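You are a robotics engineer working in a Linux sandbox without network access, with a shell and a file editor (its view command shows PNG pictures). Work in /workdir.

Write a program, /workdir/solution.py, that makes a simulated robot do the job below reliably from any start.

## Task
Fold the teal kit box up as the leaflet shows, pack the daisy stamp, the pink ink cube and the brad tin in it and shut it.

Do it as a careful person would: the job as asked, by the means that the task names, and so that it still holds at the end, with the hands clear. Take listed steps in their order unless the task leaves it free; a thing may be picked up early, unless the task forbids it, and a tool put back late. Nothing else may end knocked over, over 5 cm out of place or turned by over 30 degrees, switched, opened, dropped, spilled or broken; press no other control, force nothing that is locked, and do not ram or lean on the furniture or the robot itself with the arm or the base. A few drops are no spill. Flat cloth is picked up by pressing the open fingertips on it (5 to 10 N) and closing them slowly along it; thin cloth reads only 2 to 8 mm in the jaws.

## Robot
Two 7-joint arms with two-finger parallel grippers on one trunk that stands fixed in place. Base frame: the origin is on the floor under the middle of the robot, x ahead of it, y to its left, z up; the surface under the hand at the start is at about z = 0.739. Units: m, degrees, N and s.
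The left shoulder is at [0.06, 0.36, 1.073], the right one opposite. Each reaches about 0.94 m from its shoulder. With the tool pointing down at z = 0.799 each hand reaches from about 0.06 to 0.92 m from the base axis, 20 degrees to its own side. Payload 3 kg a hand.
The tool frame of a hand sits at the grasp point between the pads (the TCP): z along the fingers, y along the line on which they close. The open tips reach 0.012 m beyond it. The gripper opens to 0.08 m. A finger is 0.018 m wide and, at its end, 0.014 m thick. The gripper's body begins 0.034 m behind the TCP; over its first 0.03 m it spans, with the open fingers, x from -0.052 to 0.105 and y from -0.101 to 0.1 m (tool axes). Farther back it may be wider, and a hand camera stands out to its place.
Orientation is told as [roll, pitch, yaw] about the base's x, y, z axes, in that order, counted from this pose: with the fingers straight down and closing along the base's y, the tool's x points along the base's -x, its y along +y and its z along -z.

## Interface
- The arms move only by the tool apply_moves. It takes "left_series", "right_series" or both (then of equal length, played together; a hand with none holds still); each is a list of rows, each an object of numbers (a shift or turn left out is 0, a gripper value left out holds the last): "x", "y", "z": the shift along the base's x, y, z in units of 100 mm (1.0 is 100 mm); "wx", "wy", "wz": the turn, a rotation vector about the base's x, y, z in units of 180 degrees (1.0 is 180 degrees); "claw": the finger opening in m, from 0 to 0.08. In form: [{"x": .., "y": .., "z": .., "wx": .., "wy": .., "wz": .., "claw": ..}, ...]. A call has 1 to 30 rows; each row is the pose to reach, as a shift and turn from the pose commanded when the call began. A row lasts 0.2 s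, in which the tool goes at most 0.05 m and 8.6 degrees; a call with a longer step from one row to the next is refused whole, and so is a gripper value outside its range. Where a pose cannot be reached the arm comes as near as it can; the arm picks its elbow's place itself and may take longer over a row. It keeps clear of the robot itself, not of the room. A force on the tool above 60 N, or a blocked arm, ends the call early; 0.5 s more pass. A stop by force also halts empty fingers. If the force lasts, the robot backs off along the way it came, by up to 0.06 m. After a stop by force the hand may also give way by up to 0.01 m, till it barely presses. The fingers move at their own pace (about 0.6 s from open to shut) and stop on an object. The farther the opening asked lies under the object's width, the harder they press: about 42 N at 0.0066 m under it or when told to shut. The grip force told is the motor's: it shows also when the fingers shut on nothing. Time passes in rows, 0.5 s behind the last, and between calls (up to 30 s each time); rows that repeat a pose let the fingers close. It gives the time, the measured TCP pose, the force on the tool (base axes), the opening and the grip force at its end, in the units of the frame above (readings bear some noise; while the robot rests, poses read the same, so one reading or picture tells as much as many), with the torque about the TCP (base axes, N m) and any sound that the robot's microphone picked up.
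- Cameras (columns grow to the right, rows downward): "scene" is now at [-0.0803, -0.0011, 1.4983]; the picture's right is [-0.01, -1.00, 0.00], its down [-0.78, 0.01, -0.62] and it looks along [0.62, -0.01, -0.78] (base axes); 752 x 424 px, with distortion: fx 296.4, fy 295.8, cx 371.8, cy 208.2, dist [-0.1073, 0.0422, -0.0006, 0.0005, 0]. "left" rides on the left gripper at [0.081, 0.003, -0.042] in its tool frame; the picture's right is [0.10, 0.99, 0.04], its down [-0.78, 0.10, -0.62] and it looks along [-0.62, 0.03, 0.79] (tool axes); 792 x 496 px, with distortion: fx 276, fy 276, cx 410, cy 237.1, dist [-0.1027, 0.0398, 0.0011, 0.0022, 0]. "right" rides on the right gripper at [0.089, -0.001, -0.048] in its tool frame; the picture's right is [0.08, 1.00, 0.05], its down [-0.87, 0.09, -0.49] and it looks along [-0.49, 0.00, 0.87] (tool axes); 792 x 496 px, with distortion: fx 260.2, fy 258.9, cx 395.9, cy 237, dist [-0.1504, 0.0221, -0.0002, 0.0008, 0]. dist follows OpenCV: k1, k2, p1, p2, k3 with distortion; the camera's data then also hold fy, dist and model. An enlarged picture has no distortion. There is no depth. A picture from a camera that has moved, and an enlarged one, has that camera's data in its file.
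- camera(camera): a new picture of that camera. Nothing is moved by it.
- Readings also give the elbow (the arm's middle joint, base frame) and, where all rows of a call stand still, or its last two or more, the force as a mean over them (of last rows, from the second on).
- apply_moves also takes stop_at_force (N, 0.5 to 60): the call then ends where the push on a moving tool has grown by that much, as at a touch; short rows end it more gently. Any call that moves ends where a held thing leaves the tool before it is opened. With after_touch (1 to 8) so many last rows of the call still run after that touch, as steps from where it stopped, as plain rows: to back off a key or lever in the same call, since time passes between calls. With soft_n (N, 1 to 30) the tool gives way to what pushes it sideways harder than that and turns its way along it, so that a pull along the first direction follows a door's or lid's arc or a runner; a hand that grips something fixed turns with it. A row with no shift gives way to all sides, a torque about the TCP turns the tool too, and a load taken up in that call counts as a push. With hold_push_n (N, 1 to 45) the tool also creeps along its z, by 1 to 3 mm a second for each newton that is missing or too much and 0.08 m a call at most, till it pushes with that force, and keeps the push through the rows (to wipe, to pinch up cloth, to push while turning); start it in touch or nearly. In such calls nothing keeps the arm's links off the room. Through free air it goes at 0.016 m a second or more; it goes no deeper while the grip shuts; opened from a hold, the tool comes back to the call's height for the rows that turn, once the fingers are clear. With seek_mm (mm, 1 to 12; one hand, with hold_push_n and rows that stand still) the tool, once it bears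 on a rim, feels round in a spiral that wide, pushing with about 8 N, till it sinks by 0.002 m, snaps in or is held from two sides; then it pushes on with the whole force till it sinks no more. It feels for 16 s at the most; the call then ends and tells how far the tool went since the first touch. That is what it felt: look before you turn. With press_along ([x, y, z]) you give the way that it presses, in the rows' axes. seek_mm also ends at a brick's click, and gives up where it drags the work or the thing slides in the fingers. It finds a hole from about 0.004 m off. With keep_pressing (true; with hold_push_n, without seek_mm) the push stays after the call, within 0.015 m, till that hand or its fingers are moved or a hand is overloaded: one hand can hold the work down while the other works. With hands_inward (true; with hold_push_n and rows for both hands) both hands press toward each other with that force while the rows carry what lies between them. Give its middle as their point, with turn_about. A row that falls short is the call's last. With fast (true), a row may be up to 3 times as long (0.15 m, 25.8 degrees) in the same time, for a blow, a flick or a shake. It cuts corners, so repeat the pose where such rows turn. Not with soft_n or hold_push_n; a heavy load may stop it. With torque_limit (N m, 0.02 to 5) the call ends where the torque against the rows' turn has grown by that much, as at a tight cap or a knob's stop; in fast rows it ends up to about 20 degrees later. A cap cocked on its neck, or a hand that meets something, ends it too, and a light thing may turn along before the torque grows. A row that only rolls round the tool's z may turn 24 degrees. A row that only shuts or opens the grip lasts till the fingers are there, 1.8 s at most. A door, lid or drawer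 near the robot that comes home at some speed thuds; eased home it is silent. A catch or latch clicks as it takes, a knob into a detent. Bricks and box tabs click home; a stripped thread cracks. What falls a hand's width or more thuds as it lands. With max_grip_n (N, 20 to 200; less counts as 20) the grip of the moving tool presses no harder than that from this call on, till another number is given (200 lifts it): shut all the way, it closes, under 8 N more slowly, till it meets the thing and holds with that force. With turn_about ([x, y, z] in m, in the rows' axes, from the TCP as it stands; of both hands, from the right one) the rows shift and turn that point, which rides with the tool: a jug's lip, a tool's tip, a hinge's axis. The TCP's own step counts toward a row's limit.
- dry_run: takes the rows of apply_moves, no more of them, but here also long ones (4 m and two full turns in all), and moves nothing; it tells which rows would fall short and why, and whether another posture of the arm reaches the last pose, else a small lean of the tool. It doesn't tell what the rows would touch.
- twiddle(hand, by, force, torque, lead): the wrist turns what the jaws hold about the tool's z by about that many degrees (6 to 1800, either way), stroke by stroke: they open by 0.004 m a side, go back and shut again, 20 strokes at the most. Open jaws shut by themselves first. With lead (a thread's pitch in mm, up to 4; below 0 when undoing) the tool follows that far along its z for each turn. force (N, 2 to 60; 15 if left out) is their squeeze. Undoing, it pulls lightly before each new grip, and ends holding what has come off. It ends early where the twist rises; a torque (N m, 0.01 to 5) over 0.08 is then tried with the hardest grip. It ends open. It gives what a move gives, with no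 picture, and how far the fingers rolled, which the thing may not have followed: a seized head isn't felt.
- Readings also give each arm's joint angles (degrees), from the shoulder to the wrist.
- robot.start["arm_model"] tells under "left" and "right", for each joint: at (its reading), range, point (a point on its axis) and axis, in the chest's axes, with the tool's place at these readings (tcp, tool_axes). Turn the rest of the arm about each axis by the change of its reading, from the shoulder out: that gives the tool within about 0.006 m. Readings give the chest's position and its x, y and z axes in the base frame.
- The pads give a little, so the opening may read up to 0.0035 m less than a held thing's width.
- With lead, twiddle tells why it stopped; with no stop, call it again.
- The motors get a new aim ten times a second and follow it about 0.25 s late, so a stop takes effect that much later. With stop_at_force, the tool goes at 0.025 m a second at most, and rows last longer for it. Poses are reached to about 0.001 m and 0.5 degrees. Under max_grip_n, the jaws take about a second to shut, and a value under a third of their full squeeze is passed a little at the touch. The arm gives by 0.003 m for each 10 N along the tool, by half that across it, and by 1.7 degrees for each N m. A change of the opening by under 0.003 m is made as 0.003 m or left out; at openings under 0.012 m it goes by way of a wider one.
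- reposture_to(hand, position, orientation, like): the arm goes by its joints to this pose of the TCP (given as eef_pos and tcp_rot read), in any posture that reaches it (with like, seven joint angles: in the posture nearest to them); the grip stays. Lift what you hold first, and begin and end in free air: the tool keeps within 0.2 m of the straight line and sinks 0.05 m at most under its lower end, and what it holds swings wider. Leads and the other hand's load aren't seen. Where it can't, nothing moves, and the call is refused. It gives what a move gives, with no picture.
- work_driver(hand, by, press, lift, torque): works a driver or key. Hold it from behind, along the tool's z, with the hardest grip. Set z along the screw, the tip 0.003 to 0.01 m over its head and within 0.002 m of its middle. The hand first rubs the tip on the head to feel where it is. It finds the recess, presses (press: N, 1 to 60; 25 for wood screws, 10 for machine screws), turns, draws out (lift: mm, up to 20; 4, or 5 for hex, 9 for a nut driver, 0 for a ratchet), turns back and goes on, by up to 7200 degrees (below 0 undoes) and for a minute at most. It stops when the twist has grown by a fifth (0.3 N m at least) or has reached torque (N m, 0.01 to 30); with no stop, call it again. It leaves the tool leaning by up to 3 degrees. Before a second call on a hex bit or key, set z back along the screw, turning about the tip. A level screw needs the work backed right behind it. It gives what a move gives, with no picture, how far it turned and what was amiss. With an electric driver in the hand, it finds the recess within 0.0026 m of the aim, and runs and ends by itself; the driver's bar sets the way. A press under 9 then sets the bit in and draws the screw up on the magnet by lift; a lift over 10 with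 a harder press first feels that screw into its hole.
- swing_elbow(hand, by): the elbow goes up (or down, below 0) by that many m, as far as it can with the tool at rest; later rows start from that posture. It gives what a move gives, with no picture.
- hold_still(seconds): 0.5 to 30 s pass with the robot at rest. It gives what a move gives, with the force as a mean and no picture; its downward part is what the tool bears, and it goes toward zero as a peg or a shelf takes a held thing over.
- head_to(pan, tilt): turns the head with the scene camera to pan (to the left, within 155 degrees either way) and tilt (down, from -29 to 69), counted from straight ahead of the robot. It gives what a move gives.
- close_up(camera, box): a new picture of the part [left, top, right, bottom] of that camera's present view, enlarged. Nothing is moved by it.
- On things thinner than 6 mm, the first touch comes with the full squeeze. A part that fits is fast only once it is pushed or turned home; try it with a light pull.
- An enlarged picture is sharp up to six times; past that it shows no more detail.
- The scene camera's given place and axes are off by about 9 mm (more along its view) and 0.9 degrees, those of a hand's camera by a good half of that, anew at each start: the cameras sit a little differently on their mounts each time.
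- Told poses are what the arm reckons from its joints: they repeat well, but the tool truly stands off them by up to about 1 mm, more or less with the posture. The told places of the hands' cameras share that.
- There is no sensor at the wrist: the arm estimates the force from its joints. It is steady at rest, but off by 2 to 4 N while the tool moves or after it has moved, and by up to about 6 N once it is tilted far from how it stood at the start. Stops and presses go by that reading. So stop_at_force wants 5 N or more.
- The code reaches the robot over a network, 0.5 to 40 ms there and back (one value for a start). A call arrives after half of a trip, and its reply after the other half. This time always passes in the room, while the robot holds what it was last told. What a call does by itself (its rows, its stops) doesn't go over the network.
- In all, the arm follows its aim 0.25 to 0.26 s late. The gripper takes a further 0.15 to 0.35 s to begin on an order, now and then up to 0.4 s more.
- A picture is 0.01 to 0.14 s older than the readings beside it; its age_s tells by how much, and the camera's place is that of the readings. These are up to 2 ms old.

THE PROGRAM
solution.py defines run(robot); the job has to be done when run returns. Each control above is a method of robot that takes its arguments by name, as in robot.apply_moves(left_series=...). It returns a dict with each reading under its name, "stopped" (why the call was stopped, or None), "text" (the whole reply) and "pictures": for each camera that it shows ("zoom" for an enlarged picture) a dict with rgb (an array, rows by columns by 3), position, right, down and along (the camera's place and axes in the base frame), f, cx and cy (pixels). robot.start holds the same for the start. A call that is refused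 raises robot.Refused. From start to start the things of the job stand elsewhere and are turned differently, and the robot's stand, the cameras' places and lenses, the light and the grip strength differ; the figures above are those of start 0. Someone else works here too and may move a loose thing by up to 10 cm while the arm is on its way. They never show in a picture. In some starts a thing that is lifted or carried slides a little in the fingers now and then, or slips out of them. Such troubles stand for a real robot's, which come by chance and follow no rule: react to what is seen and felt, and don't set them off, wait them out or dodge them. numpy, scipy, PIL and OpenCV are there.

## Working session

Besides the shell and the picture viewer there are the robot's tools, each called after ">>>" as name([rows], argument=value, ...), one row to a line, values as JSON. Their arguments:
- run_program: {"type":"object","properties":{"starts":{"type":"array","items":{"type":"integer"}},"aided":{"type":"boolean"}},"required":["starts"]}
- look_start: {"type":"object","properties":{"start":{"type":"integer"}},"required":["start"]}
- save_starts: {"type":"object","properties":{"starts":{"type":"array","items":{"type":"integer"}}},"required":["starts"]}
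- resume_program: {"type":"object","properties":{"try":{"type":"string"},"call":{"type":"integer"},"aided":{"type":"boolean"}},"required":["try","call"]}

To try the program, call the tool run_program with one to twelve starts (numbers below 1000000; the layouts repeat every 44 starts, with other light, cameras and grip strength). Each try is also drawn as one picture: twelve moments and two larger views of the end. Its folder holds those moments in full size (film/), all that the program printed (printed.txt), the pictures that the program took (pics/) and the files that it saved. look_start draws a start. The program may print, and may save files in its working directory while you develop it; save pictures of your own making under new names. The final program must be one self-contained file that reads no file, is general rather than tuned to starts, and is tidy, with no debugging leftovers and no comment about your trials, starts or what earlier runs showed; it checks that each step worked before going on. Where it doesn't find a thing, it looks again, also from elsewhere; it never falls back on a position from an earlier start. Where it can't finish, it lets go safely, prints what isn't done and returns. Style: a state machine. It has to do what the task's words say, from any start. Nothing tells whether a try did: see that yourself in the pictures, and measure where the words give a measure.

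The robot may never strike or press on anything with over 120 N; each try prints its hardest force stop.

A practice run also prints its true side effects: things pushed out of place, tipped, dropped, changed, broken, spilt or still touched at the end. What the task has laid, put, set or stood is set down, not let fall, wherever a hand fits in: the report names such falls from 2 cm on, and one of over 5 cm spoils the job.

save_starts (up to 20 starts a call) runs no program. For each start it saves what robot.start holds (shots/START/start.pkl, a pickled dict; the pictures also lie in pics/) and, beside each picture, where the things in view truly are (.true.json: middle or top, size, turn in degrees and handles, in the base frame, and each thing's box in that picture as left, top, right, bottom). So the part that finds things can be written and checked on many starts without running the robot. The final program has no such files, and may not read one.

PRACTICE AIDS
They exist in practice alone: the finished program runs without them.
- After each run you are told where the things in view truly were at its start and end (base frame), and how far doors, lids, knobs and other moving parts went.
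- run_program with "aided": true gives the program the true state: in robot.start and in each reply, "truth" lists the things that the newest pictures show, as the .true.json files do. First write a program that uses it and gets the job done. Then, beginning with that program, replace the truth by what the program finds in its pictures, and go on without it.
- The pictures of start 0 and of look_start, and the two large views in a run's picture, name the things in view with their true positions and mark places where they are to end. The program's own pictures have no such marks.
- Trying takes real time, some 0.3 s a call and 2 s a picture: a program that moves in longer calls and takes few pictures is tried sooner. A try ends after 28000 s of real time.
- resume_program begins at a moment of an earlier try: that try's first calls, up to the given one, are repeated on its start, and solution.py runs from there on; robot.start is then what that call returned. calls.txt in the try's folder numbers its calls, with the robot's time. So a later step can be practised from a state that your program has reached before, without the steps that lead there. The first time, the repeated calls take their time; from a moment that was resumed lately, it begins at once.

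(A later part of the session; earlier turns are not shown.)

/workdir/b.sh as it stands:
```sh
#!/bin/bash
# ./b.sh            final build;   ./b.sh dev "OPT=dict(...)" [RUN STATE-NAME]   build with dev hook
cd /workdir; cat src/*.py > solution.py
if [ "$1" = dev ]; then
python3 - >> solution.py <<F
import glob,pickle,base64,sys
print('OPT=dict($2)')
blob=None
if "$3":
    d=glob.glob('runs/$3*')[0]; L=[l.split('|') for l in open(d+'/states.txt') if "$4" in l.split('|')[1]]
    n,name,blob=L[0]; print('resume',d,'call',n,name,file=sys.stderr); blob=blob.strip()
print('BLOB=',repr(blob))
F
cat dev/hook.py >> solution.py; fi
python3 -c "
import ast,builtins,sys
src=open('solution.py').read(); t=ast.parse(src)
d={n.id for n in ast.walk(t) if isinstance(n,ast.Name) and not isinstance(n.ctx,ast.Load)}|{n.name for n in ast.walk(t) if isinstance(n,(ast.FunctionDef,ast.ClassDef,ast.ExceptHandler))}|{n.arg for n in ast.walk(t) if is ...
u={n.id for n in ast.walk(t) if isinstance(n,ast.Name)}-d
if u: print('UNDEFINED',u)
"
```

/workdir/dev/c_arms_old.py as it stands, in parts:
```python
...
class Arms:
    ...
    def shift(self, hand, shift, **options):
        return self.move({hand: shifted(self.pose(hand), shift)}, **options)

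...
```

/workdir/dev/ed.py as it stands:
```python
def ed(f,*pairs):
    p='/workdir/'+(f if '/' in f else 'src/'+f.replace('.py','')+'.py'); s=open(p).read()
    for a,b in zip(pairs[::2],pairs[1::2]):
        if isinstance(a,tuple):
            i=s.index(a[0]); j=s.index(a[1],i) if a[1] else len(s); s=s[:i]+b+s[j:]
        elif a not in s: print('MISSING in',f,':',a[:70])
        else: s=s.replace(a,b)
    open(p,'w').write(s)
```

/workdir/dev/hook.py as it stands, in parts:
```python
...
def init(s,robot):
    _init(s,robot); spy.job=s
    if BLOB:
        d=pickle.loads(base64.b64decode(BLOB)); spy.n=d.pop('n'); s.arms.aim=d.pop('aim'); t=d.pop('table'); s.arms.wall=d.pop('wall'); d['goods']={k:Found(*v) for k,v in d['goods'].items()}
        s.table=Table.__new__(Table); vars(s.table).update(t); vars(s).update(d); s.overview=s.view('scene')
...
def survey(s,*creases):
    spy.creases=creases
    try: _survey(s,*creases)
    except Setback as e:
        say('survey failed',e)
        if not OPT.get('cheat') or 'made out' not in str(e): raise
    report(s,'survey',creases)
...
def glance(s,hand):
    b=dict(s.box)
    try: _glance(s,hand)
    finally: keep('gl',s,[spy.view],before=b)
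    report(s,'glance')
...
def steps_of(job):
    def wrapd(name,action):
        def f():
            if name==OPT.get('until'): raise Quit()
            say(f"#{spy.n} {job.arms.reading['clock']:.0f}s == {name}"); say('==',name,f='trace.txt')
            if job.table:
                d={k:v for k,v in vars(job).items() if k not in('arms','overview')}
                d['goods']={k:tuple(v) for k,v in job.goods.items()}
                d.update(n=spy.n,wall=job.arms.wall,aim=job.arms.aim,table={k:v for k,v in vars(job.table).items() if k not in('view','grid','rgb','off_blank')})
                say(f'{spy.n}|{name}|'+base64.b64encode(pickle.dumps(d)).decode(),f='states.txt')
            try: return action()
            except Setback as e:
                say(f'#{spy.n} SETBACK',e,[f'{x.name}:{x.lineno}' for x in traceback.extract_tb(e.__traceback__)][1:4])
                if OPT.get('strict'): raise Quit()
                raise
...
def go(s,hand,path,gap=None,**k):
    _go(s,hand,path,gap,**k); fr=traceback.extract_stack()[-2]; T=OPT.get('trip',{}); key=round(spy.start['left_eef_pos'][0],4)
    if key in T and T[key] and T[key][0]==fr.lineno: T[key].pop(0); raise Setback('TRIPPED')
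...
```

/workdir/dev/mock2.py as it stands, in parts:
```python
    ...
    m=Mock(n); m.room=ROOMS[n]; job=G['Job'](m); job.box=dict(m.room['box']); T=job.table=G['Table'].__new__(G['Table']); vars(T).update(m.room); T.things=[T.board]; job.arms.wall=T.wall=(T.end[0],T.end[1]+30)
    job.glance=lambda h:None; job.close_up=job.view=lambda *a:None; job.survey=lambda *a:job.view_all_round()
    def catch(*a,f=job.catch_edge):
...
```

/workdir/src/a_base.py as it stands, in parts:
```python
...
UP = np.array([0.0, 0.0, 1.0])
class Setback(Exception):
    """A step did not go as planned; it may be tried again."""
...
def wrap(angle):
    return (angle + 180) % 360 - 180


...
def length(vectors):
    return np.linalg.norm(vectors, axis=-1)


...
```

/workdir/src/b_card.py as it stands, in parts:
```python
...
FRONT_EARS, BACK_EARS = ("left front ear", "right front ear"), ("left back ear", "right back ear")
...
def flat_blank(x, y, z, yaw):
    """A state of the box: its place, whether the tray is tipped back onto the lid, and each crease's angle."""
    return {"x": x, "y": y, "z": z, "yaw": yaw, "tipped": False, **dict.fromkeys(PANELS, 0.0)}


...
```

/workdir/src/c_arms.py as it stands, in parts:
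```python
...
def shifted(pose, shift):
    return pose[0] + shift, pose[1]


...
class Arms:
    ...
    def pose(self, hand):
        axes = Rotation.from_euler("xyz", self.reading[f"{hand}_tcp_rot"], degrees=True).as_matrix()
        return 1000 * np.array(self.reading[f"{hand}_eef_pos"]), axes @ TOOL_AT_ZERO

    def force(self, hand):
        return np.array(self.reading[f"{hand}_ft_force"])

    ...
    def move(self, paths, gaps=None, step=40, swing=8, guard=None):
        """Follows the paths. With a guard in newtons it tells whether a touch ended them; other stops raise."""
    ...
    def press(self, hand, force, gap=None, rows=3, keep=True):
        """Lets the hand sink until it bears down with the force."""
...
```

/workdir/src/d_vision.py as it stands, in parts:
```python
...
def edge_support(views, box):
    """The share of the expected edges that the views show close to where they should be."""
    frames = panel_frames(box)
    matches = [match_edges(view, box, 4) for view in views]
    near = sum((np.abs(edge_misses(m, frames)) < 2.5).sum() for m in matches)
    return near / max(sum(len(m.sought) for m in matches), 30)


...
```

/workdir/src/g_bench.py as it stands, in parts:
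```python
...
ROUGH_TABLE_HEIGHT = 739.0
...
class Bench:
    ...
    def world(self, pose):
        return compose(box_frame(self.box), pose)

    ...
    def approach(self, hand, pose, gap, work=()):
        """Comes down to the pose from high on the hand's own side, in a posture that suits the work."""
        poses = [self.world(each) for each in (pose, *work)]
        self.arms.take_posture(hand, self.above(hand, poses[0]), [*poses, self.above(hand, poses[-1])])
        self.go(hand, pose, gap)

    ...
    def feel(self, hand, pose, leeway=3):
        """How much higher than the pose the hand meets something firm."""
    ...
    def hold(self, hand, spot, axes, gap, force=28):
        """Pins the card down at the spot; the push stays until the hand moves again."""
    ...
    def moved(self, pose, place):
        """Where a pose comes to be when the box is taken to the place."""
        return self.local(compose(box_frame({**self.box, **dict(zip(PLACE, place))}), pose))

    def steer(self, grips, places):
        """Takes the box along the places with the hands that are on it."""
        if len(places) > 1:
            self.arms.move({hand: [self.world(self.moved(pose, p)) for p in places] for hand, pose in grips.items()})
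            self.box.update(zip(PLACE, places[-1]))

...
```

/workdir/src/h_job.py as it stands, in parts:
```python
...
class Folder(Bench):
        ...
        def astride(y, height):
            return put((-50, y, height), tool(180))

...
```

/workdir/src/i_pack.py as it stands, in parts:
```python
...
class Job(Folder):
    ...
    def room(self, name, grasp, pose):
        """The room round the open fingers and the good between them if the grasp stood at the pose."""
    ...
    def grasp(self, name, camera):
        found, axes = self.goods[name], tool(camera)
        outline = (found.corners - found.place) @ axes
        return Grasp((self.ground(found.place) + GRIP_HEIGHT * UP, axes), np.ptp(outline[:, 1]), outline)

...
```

View /workdir/dev/m.png

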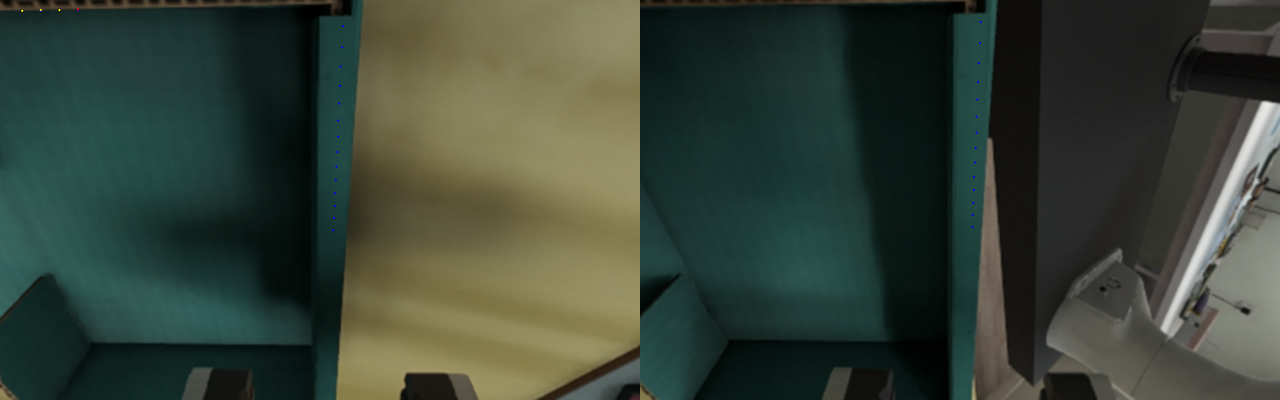

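```bash
cd /workdir/dev && cat > /tmp/e2.py <<'E'
from ed import ed
ed('g_bench',
('''    def feel(self''','''    def hold(self'''),'''    def feel(self, hand, pose, leeway=3):
        """How much higher than the pose the hand meets something firm."""
        self.go(hand, shifted(pose, leeway * UP), step=25)
        for depth in range(6 - leeway, 7 + leeway, 3):
            self.go(hand, shifted(pose, -depth * UP), step=1)
            height = self.arms.pose(hand)[0][2] - self.world(pose)[0][2]
            if height + depth > 1.8 and self.arms.force(hand)[2] > 4:
                return height
        raise Setback(f"the {hand} hand felt nothing under it")

''',
('''        if edge_support(views, box) < 0.25:''','''    def look_round'''),'''        if edge_support(views, box) > 0.25:
            self.box = box if apart(box, self.box) > 5 else self.box
        elif apart(self.box, self.doubted) > 6:
            self.doubted = dict(self.box)
            raise Setback("the box seems to have been moved")

''',
'''Checks from where the hand hovers that the box is still in its place, and follows a small shift."""''',
'''Checks from where the hand hovers that the box is still in its place, and follows a small shift.

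        A place that was doubted before has since been borne out by a survey.
        """''',
'''        self.box = flat_blank(500, 0, ROUGH_TABLE_HEIGHT, 0)
''','''        self.box, self.doubted = flat_blank(500, 0, ROUGH_TABLE_HEIGHT, 0), flat_blank(0, 0, 0, 0)
''',
'''        self.locked, self.goods, self.packed = False, {}, set()
''','''        self.goods, self.packed = {}, set()

    @property
    def locked(self):
        return self.arms.clicks >= 2
''',
'''        hidden = FRONT_EARS''','''        if self.locked:
            self.box.update(WHEN_LOCKED)
        hidden = FRONT_EARS''',
'''TRAVEL_HEIGHT = 215.0
''','''TRAVEL_HEIGHT = 215.0
WHEN_LOCKED = {"top": 86, "inner": 94, "left side": 89, "right side": 89, **dict.fromkeys(FRONT_EARS, 90)}
''',
'''        self.approach("right", shifted(grasp, -60 * grasp[1][:, 2]), 40, [grasp, *work])
        self.glance("right")
        self.go("right", grasp, step=15)''','''        self.approach("right", shifted(grasp, -105 * grasp[1][:, 2]), 40, [grasp, *work])
        self.glance("right")
        self.go("right", grasp, step=15)''',
'''            self.steer(grips, places)
''','''            self.steer(grips, places, step=5)
''',
'''    def steer(self, grips, places):''','''    def steer(self, grips, places, step=40):''',
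'''            self.arms.move({hand: [self.world(self.moved(pose, p)) for p in places] for hand, pose in grips.items()})
''','''            paths = {hand: [self.world(self.moved(pose, place)) for place in places] for hand, pose in grips.items()}
            self.arms.move(paths, step=step)
''')
ed('d_vision','''def best_of(''','''def apart(a, b):
    return length([a["x"] - b["x"], a["y"] - b["y"], wrap(a["yaw"] - b["yaw"])])


def best_of(''')
ed('h_job','''            self.locked, self.box["inner"] = False, 0
''','''            self.arms.clicks = self.box["inner"] = 0
''','''        clicks = self.arms.clicks
''','',
'''                self.arms.press("left", 42, rows=10, keep=False)
''','''                for force in (18, 31, 43):
                    if not self.locked:
                        self.arms.press("left", force, rows=7, keep=False)
''',
('''            if self.arms.clicks >= clicks + 2:''','''    def tilt_tray'''),'''            if self.locked:
                self.box["front"] = 90
                return
        self.go("left", astride(-50, 25), 60, step=3)
        raise Setback("the tabs did not click into their slots")

''')
ed('i_pack','range(-14, 19, 8)','range(-16, 17, 8)','spot[1] - 2)','spot[1])','min(self.room(name, grasp, pose), 5))','min(round(self.room(name, grasp, pose)), 4))')
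E
PYTHONPATH=. python3 /tmp/e2.py; cd ..; sed -i "s/d.update(n=spy.n,/d.update(n=spy.n,clicks=job.arms.clicks,/; s/spy.n=d.pop('n');/spy.n=d.pop('n'); s.arms.clicks=d.pop('clicks',2*d.pop('locked',0));/" dev/hook.py; sed -i 's/job.glance=lambda h:None;/job.glance=lambda h:None; job.feel=lambda h,p:job.go(h,p)*0;/' dev/mock2.py; ./b.sh; cat dev/t8.py | head -40; for r in runs/052*; do grep -E "^[0-9]+   (daisy|pink|brad)" $r/trace.txt | awk '{print $3,$4,$5}' | grep -E ",7[45][0-9]\)|,76[0-4]\)" | tr '\n' ' '; echo; done | cut -c1-150
```

```text
import sys; sys.path.insert(0,'/workdir/dev'); A=sys.argv[1:]; sys.argv=sys.argv[:1]
from mock2 import *
import time
for n in map(int,A):
    m=Mock(n); m.room=ROOMS[n]; job=G['Job'](m); job.box=dict(m.room['box']); T=job.table=G['Table'].__new__(G['Table']); vars(T).update(m.room); T.things=[T.board]; m.worst={}
    job.box.update({k:90 for k in G['PANELS']},back=40,lid=0,flap=55,x=400,y=-100,yaw=-105); job.box.update(zip(G['PLACE'],job.way_to(G['PACK_SITE'])[-1]))
    job.view=lambda *a:None; TT=truth(n); job.park('left','right')
    def find(v,k,near,reach):
        t=TT[k]; c=job.ground(np.array(t['centre'])*1000) if reach>20 else near; s=np.array(t['size'])*1000; sh=G['disc'](s[0]) if 'tin' in k else G['oblong'](*s[:2])
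        return G['Found'](1,c,t['yaw'],c+sh@G['rz'](t['yaw']).T)
    G['find_good']=find; out=[]; cg=job.choose_grasp
    def choose(k):
        g=cg(k); job.arms.gap=lambda h:g.width; s=job.slot(k,g); out.append(f"cam{G['bearing'](g.pose[1][:,0]):.0f} w{g.width:.0f} r{job.room(k,g._replace(outline=g.outline/9),g.pose):.0f} s{job.local(s)[0][0]:.0f}/{job.room(k,g,s):.0f}"); TT[k]['yaw2']=TT[k]['yaw']+G['bearing'](s[1][:,0])-G['bearing'](g.pose[1][:,0]); return g
    job.choose_grasp=choose; sd=job.set_down
    def setd(k,*a): TT[k]['yaw']=TT[k]['yaw2']; return sd(k,*a)
    job.set_down=setd; t0=time.time()
    for k in G['GOODS']:
        m.worst={}
        try: job.pack(k)
        except G['Setback'] as e: out.append(str(e))
        out+=[f'[{q} {v[0]} {v[1]}]' for q,v in m.worst.items() if v[0]<LIM[q]]
    print(n,' | '.join(out))
stamp (495,-64,752) -90.0 ink cube (449,-64,752) tin (527,157,755) -148.0 tin (526,158,755) -147.0 tin (527,157,755) -148.0 tin (526,158,755) -147.0 t

stamp (519,-78,761) 89.0 ink cube (475,-79,760) tin (420,-79,760) -32.0 
stamp (527,-93,755) -89.0 ink cube (474,-93,755) tin (425,-94,754) -178.0 

stamp (527,-80,755) -90.0 ink cube (474,-80,754) tin (421,-80,754) 104.0 
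stamp (534,-109,752) 91.0 ink cube (476,-109,752) tin (427,-109,751) -32.0 
stamp (529,-35,762) -89.0 ink cube (473,-36,763) tin (423,-35,762) 100.0 
stamp (488,-93,749) 91.0 ink cube (442,-94,749) tin (534,-93,749) -9.0 
stamp (524,-65,744) -90.0 ink cube (481,-65,744) tin (428,-65,743) -13.0 
```

```bash
cd /workdir; export OMP_NUM_THREADS=1; sed -i 's/job.arms.gap=lambda h:g.width;/job.arms.gap=lambda h:g.width-4;/' dev/t8.py; (python3 dev/t8.py $(seq 0 2 39) > /tmp/p0.txt &  python3 dev/t8.py $(seq 1 2 39) > /tmp/p1.txt; wait); cat /tmp/p0.txt /tmp/p1.txt | grep -oE " s-?[0-9]+/-?[0-9]+" | sort | uniq -c | tr '\n' ' '; cat /tmp/p0.txt /tmp/p1.txt | grep -E "\[| r-?[0-3] |the " | cut -c1-220; grep -E "^[0-9]+   (daisy|pink|brad)" runs/04[6-9]*/log.txt runs/052*/log.txt | cut -c6-100 | head
```

```text
046_start36/log.txt:59   daisy stamp (566,213,750) -85.0 t0 rel (20,63,-32)
046_start36/log.txt:75   pink ink cube (532,163,749) -23.0 t0 rel (-16,-12,-31)
049_start14/log.txt:518   daisy stamp (523,-92,743) 91.0 t0 rel (52,-109,-68)
049_start21/log.txt:545   daisy stamp (529,-125,760) 90.0 t0 rel (53,-68,-76)
049_start21/log.txt:545   pink ink cube (478,-126,760) -1.0 t0 rel (2,-69,-76)
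049_start21/log.txt:548   daisy stamp (529,-123,760) 90.0 t0 rel (54,-110,-68)
049_start21/log.txt:548   pink ink cube (477,-123,760) -1.0 t0 rel (2,-110,-68)
049_start21/log.txt:548   brad tin (426,-123,760) 73.0 t0 rel (-49,-110,-68)
049_start32/log.txt:531   daisy stamp (603,-66,750) -90.0 t0 rel (52,-70,-76)
049_start32/log.txt:531   pink ink cube (550,-66,750) 180.0 t0 rel (-1,-70,-76)Traceback (most recent call last):
  File "/workdir/dev/t8.py", line 6, in <module>
    job.box.update({k:90 for k in G['PANELS']},back=40,lid=0,flap=55,x=400,y=-100,yaw=-105); job.box.update(zip(G['PLACE'],job.way_to(G['PACK_SITE'])[-1]))
                                                                                                                           ~~~~~~~~~~^^^^^^^^^^^^^^^^
  File "solution", line 1039, in way_to
  File "solution", line 760, in way_to
  File "solution", line 751, in trouble
  File "solution", line 746, in clearance
AttributeError: 'Table' object has no attribute 'wall'
Traceback (most recent call last):
  File "/workdir/dev/t8.py", line 6, in <module>
    job.box.update({k:90 for k in G['PANELS']},back=40,lid=0,flap=55,x=400,y=-100,yaw=-105); job.box.update(zip(G['PLACE'],job.way_to(G['PACK_SITE'])[-1]))
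                                                                                                                           ~~~~~~~~~~^^^^^^^^^^^^^^^^
  File "solution", line 1039, in way_to
  File "solution", line 760, in way_to
  File "solution", line 751, in trouble
  File "solution", line 746, in clearance
AttributeError: 'Table' object has no attribute 'wall'
```

```bash
cd /workdir && ls && wc -l src/*.py && cat b.sh
```

```text
__pycache__
b.sh
bak
dev
lg.sh
mk.sh
mk40.sh
pics
runs
sb.sh
shots
solution.py
src
start0
tr.sh
x.sh
   99 src/a_base.py
   90 src/b_card.py
  230 src/c_arms.py
  234 src/d_vision.py
  138 src/e_room.py
   61 src/f_goods.py
  243 src/g_bench.py
  274 src/h_job.py
  116 src/i_pack.py
   69 src/j_run.py
 1554 total
#!/bin/bash
# ./b.sh            final build;   ./b.sh dev "OPT=dict(...)" [RUN STATE-NAME]   build with dev hook
cd /workdir; cat src/*.py > solution.py
if [ "$1" = dev ]; then
python3 - >> solution.py <<F
import glob,pickle,base64,sys
print('OPT=dict($2)')
blob=None
if "$3":
    d=glob.glob('runs/$3*')[0]; L=[l.split('|') for l in open(d+'/states.txt') if "$4" in l.split('|')[1]]
    n,name,blob=L[0]; print('resume',d,'call',n,name,file=sys.stderr); blob=blob.strip()
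print('BLOB=',repr(blob))
F
cat dev/hook.py >> solution.py; fi
python3 -c "
import ast,builtins,sys
src=open('solution.py').read(); t=ast.parse(src)
d={n.id for n in ast.walk(t) if isinstance(n,ast.Name) and not isinstance(n.ctx,ast.Load)}|{n.name for n in ast.walk(t) if isinstance(n,(ast.FunctionDef,ast.ClassDef,ast.ExceptHandler))}|{n.arg for n in ast.walk(t) if isinstance(n,ast.arg)}|{(a.asname or a.name) for n in ast.walk(t) if isinstance(n,(ast.Import,ast.ImportFrom)) for a in n.names}|set(dir(builtins))
u={n.id for n in ast.walk(t) if isinstance(n,ast.Name)}-d
if u: print('UNDEFINED',u)
"
```

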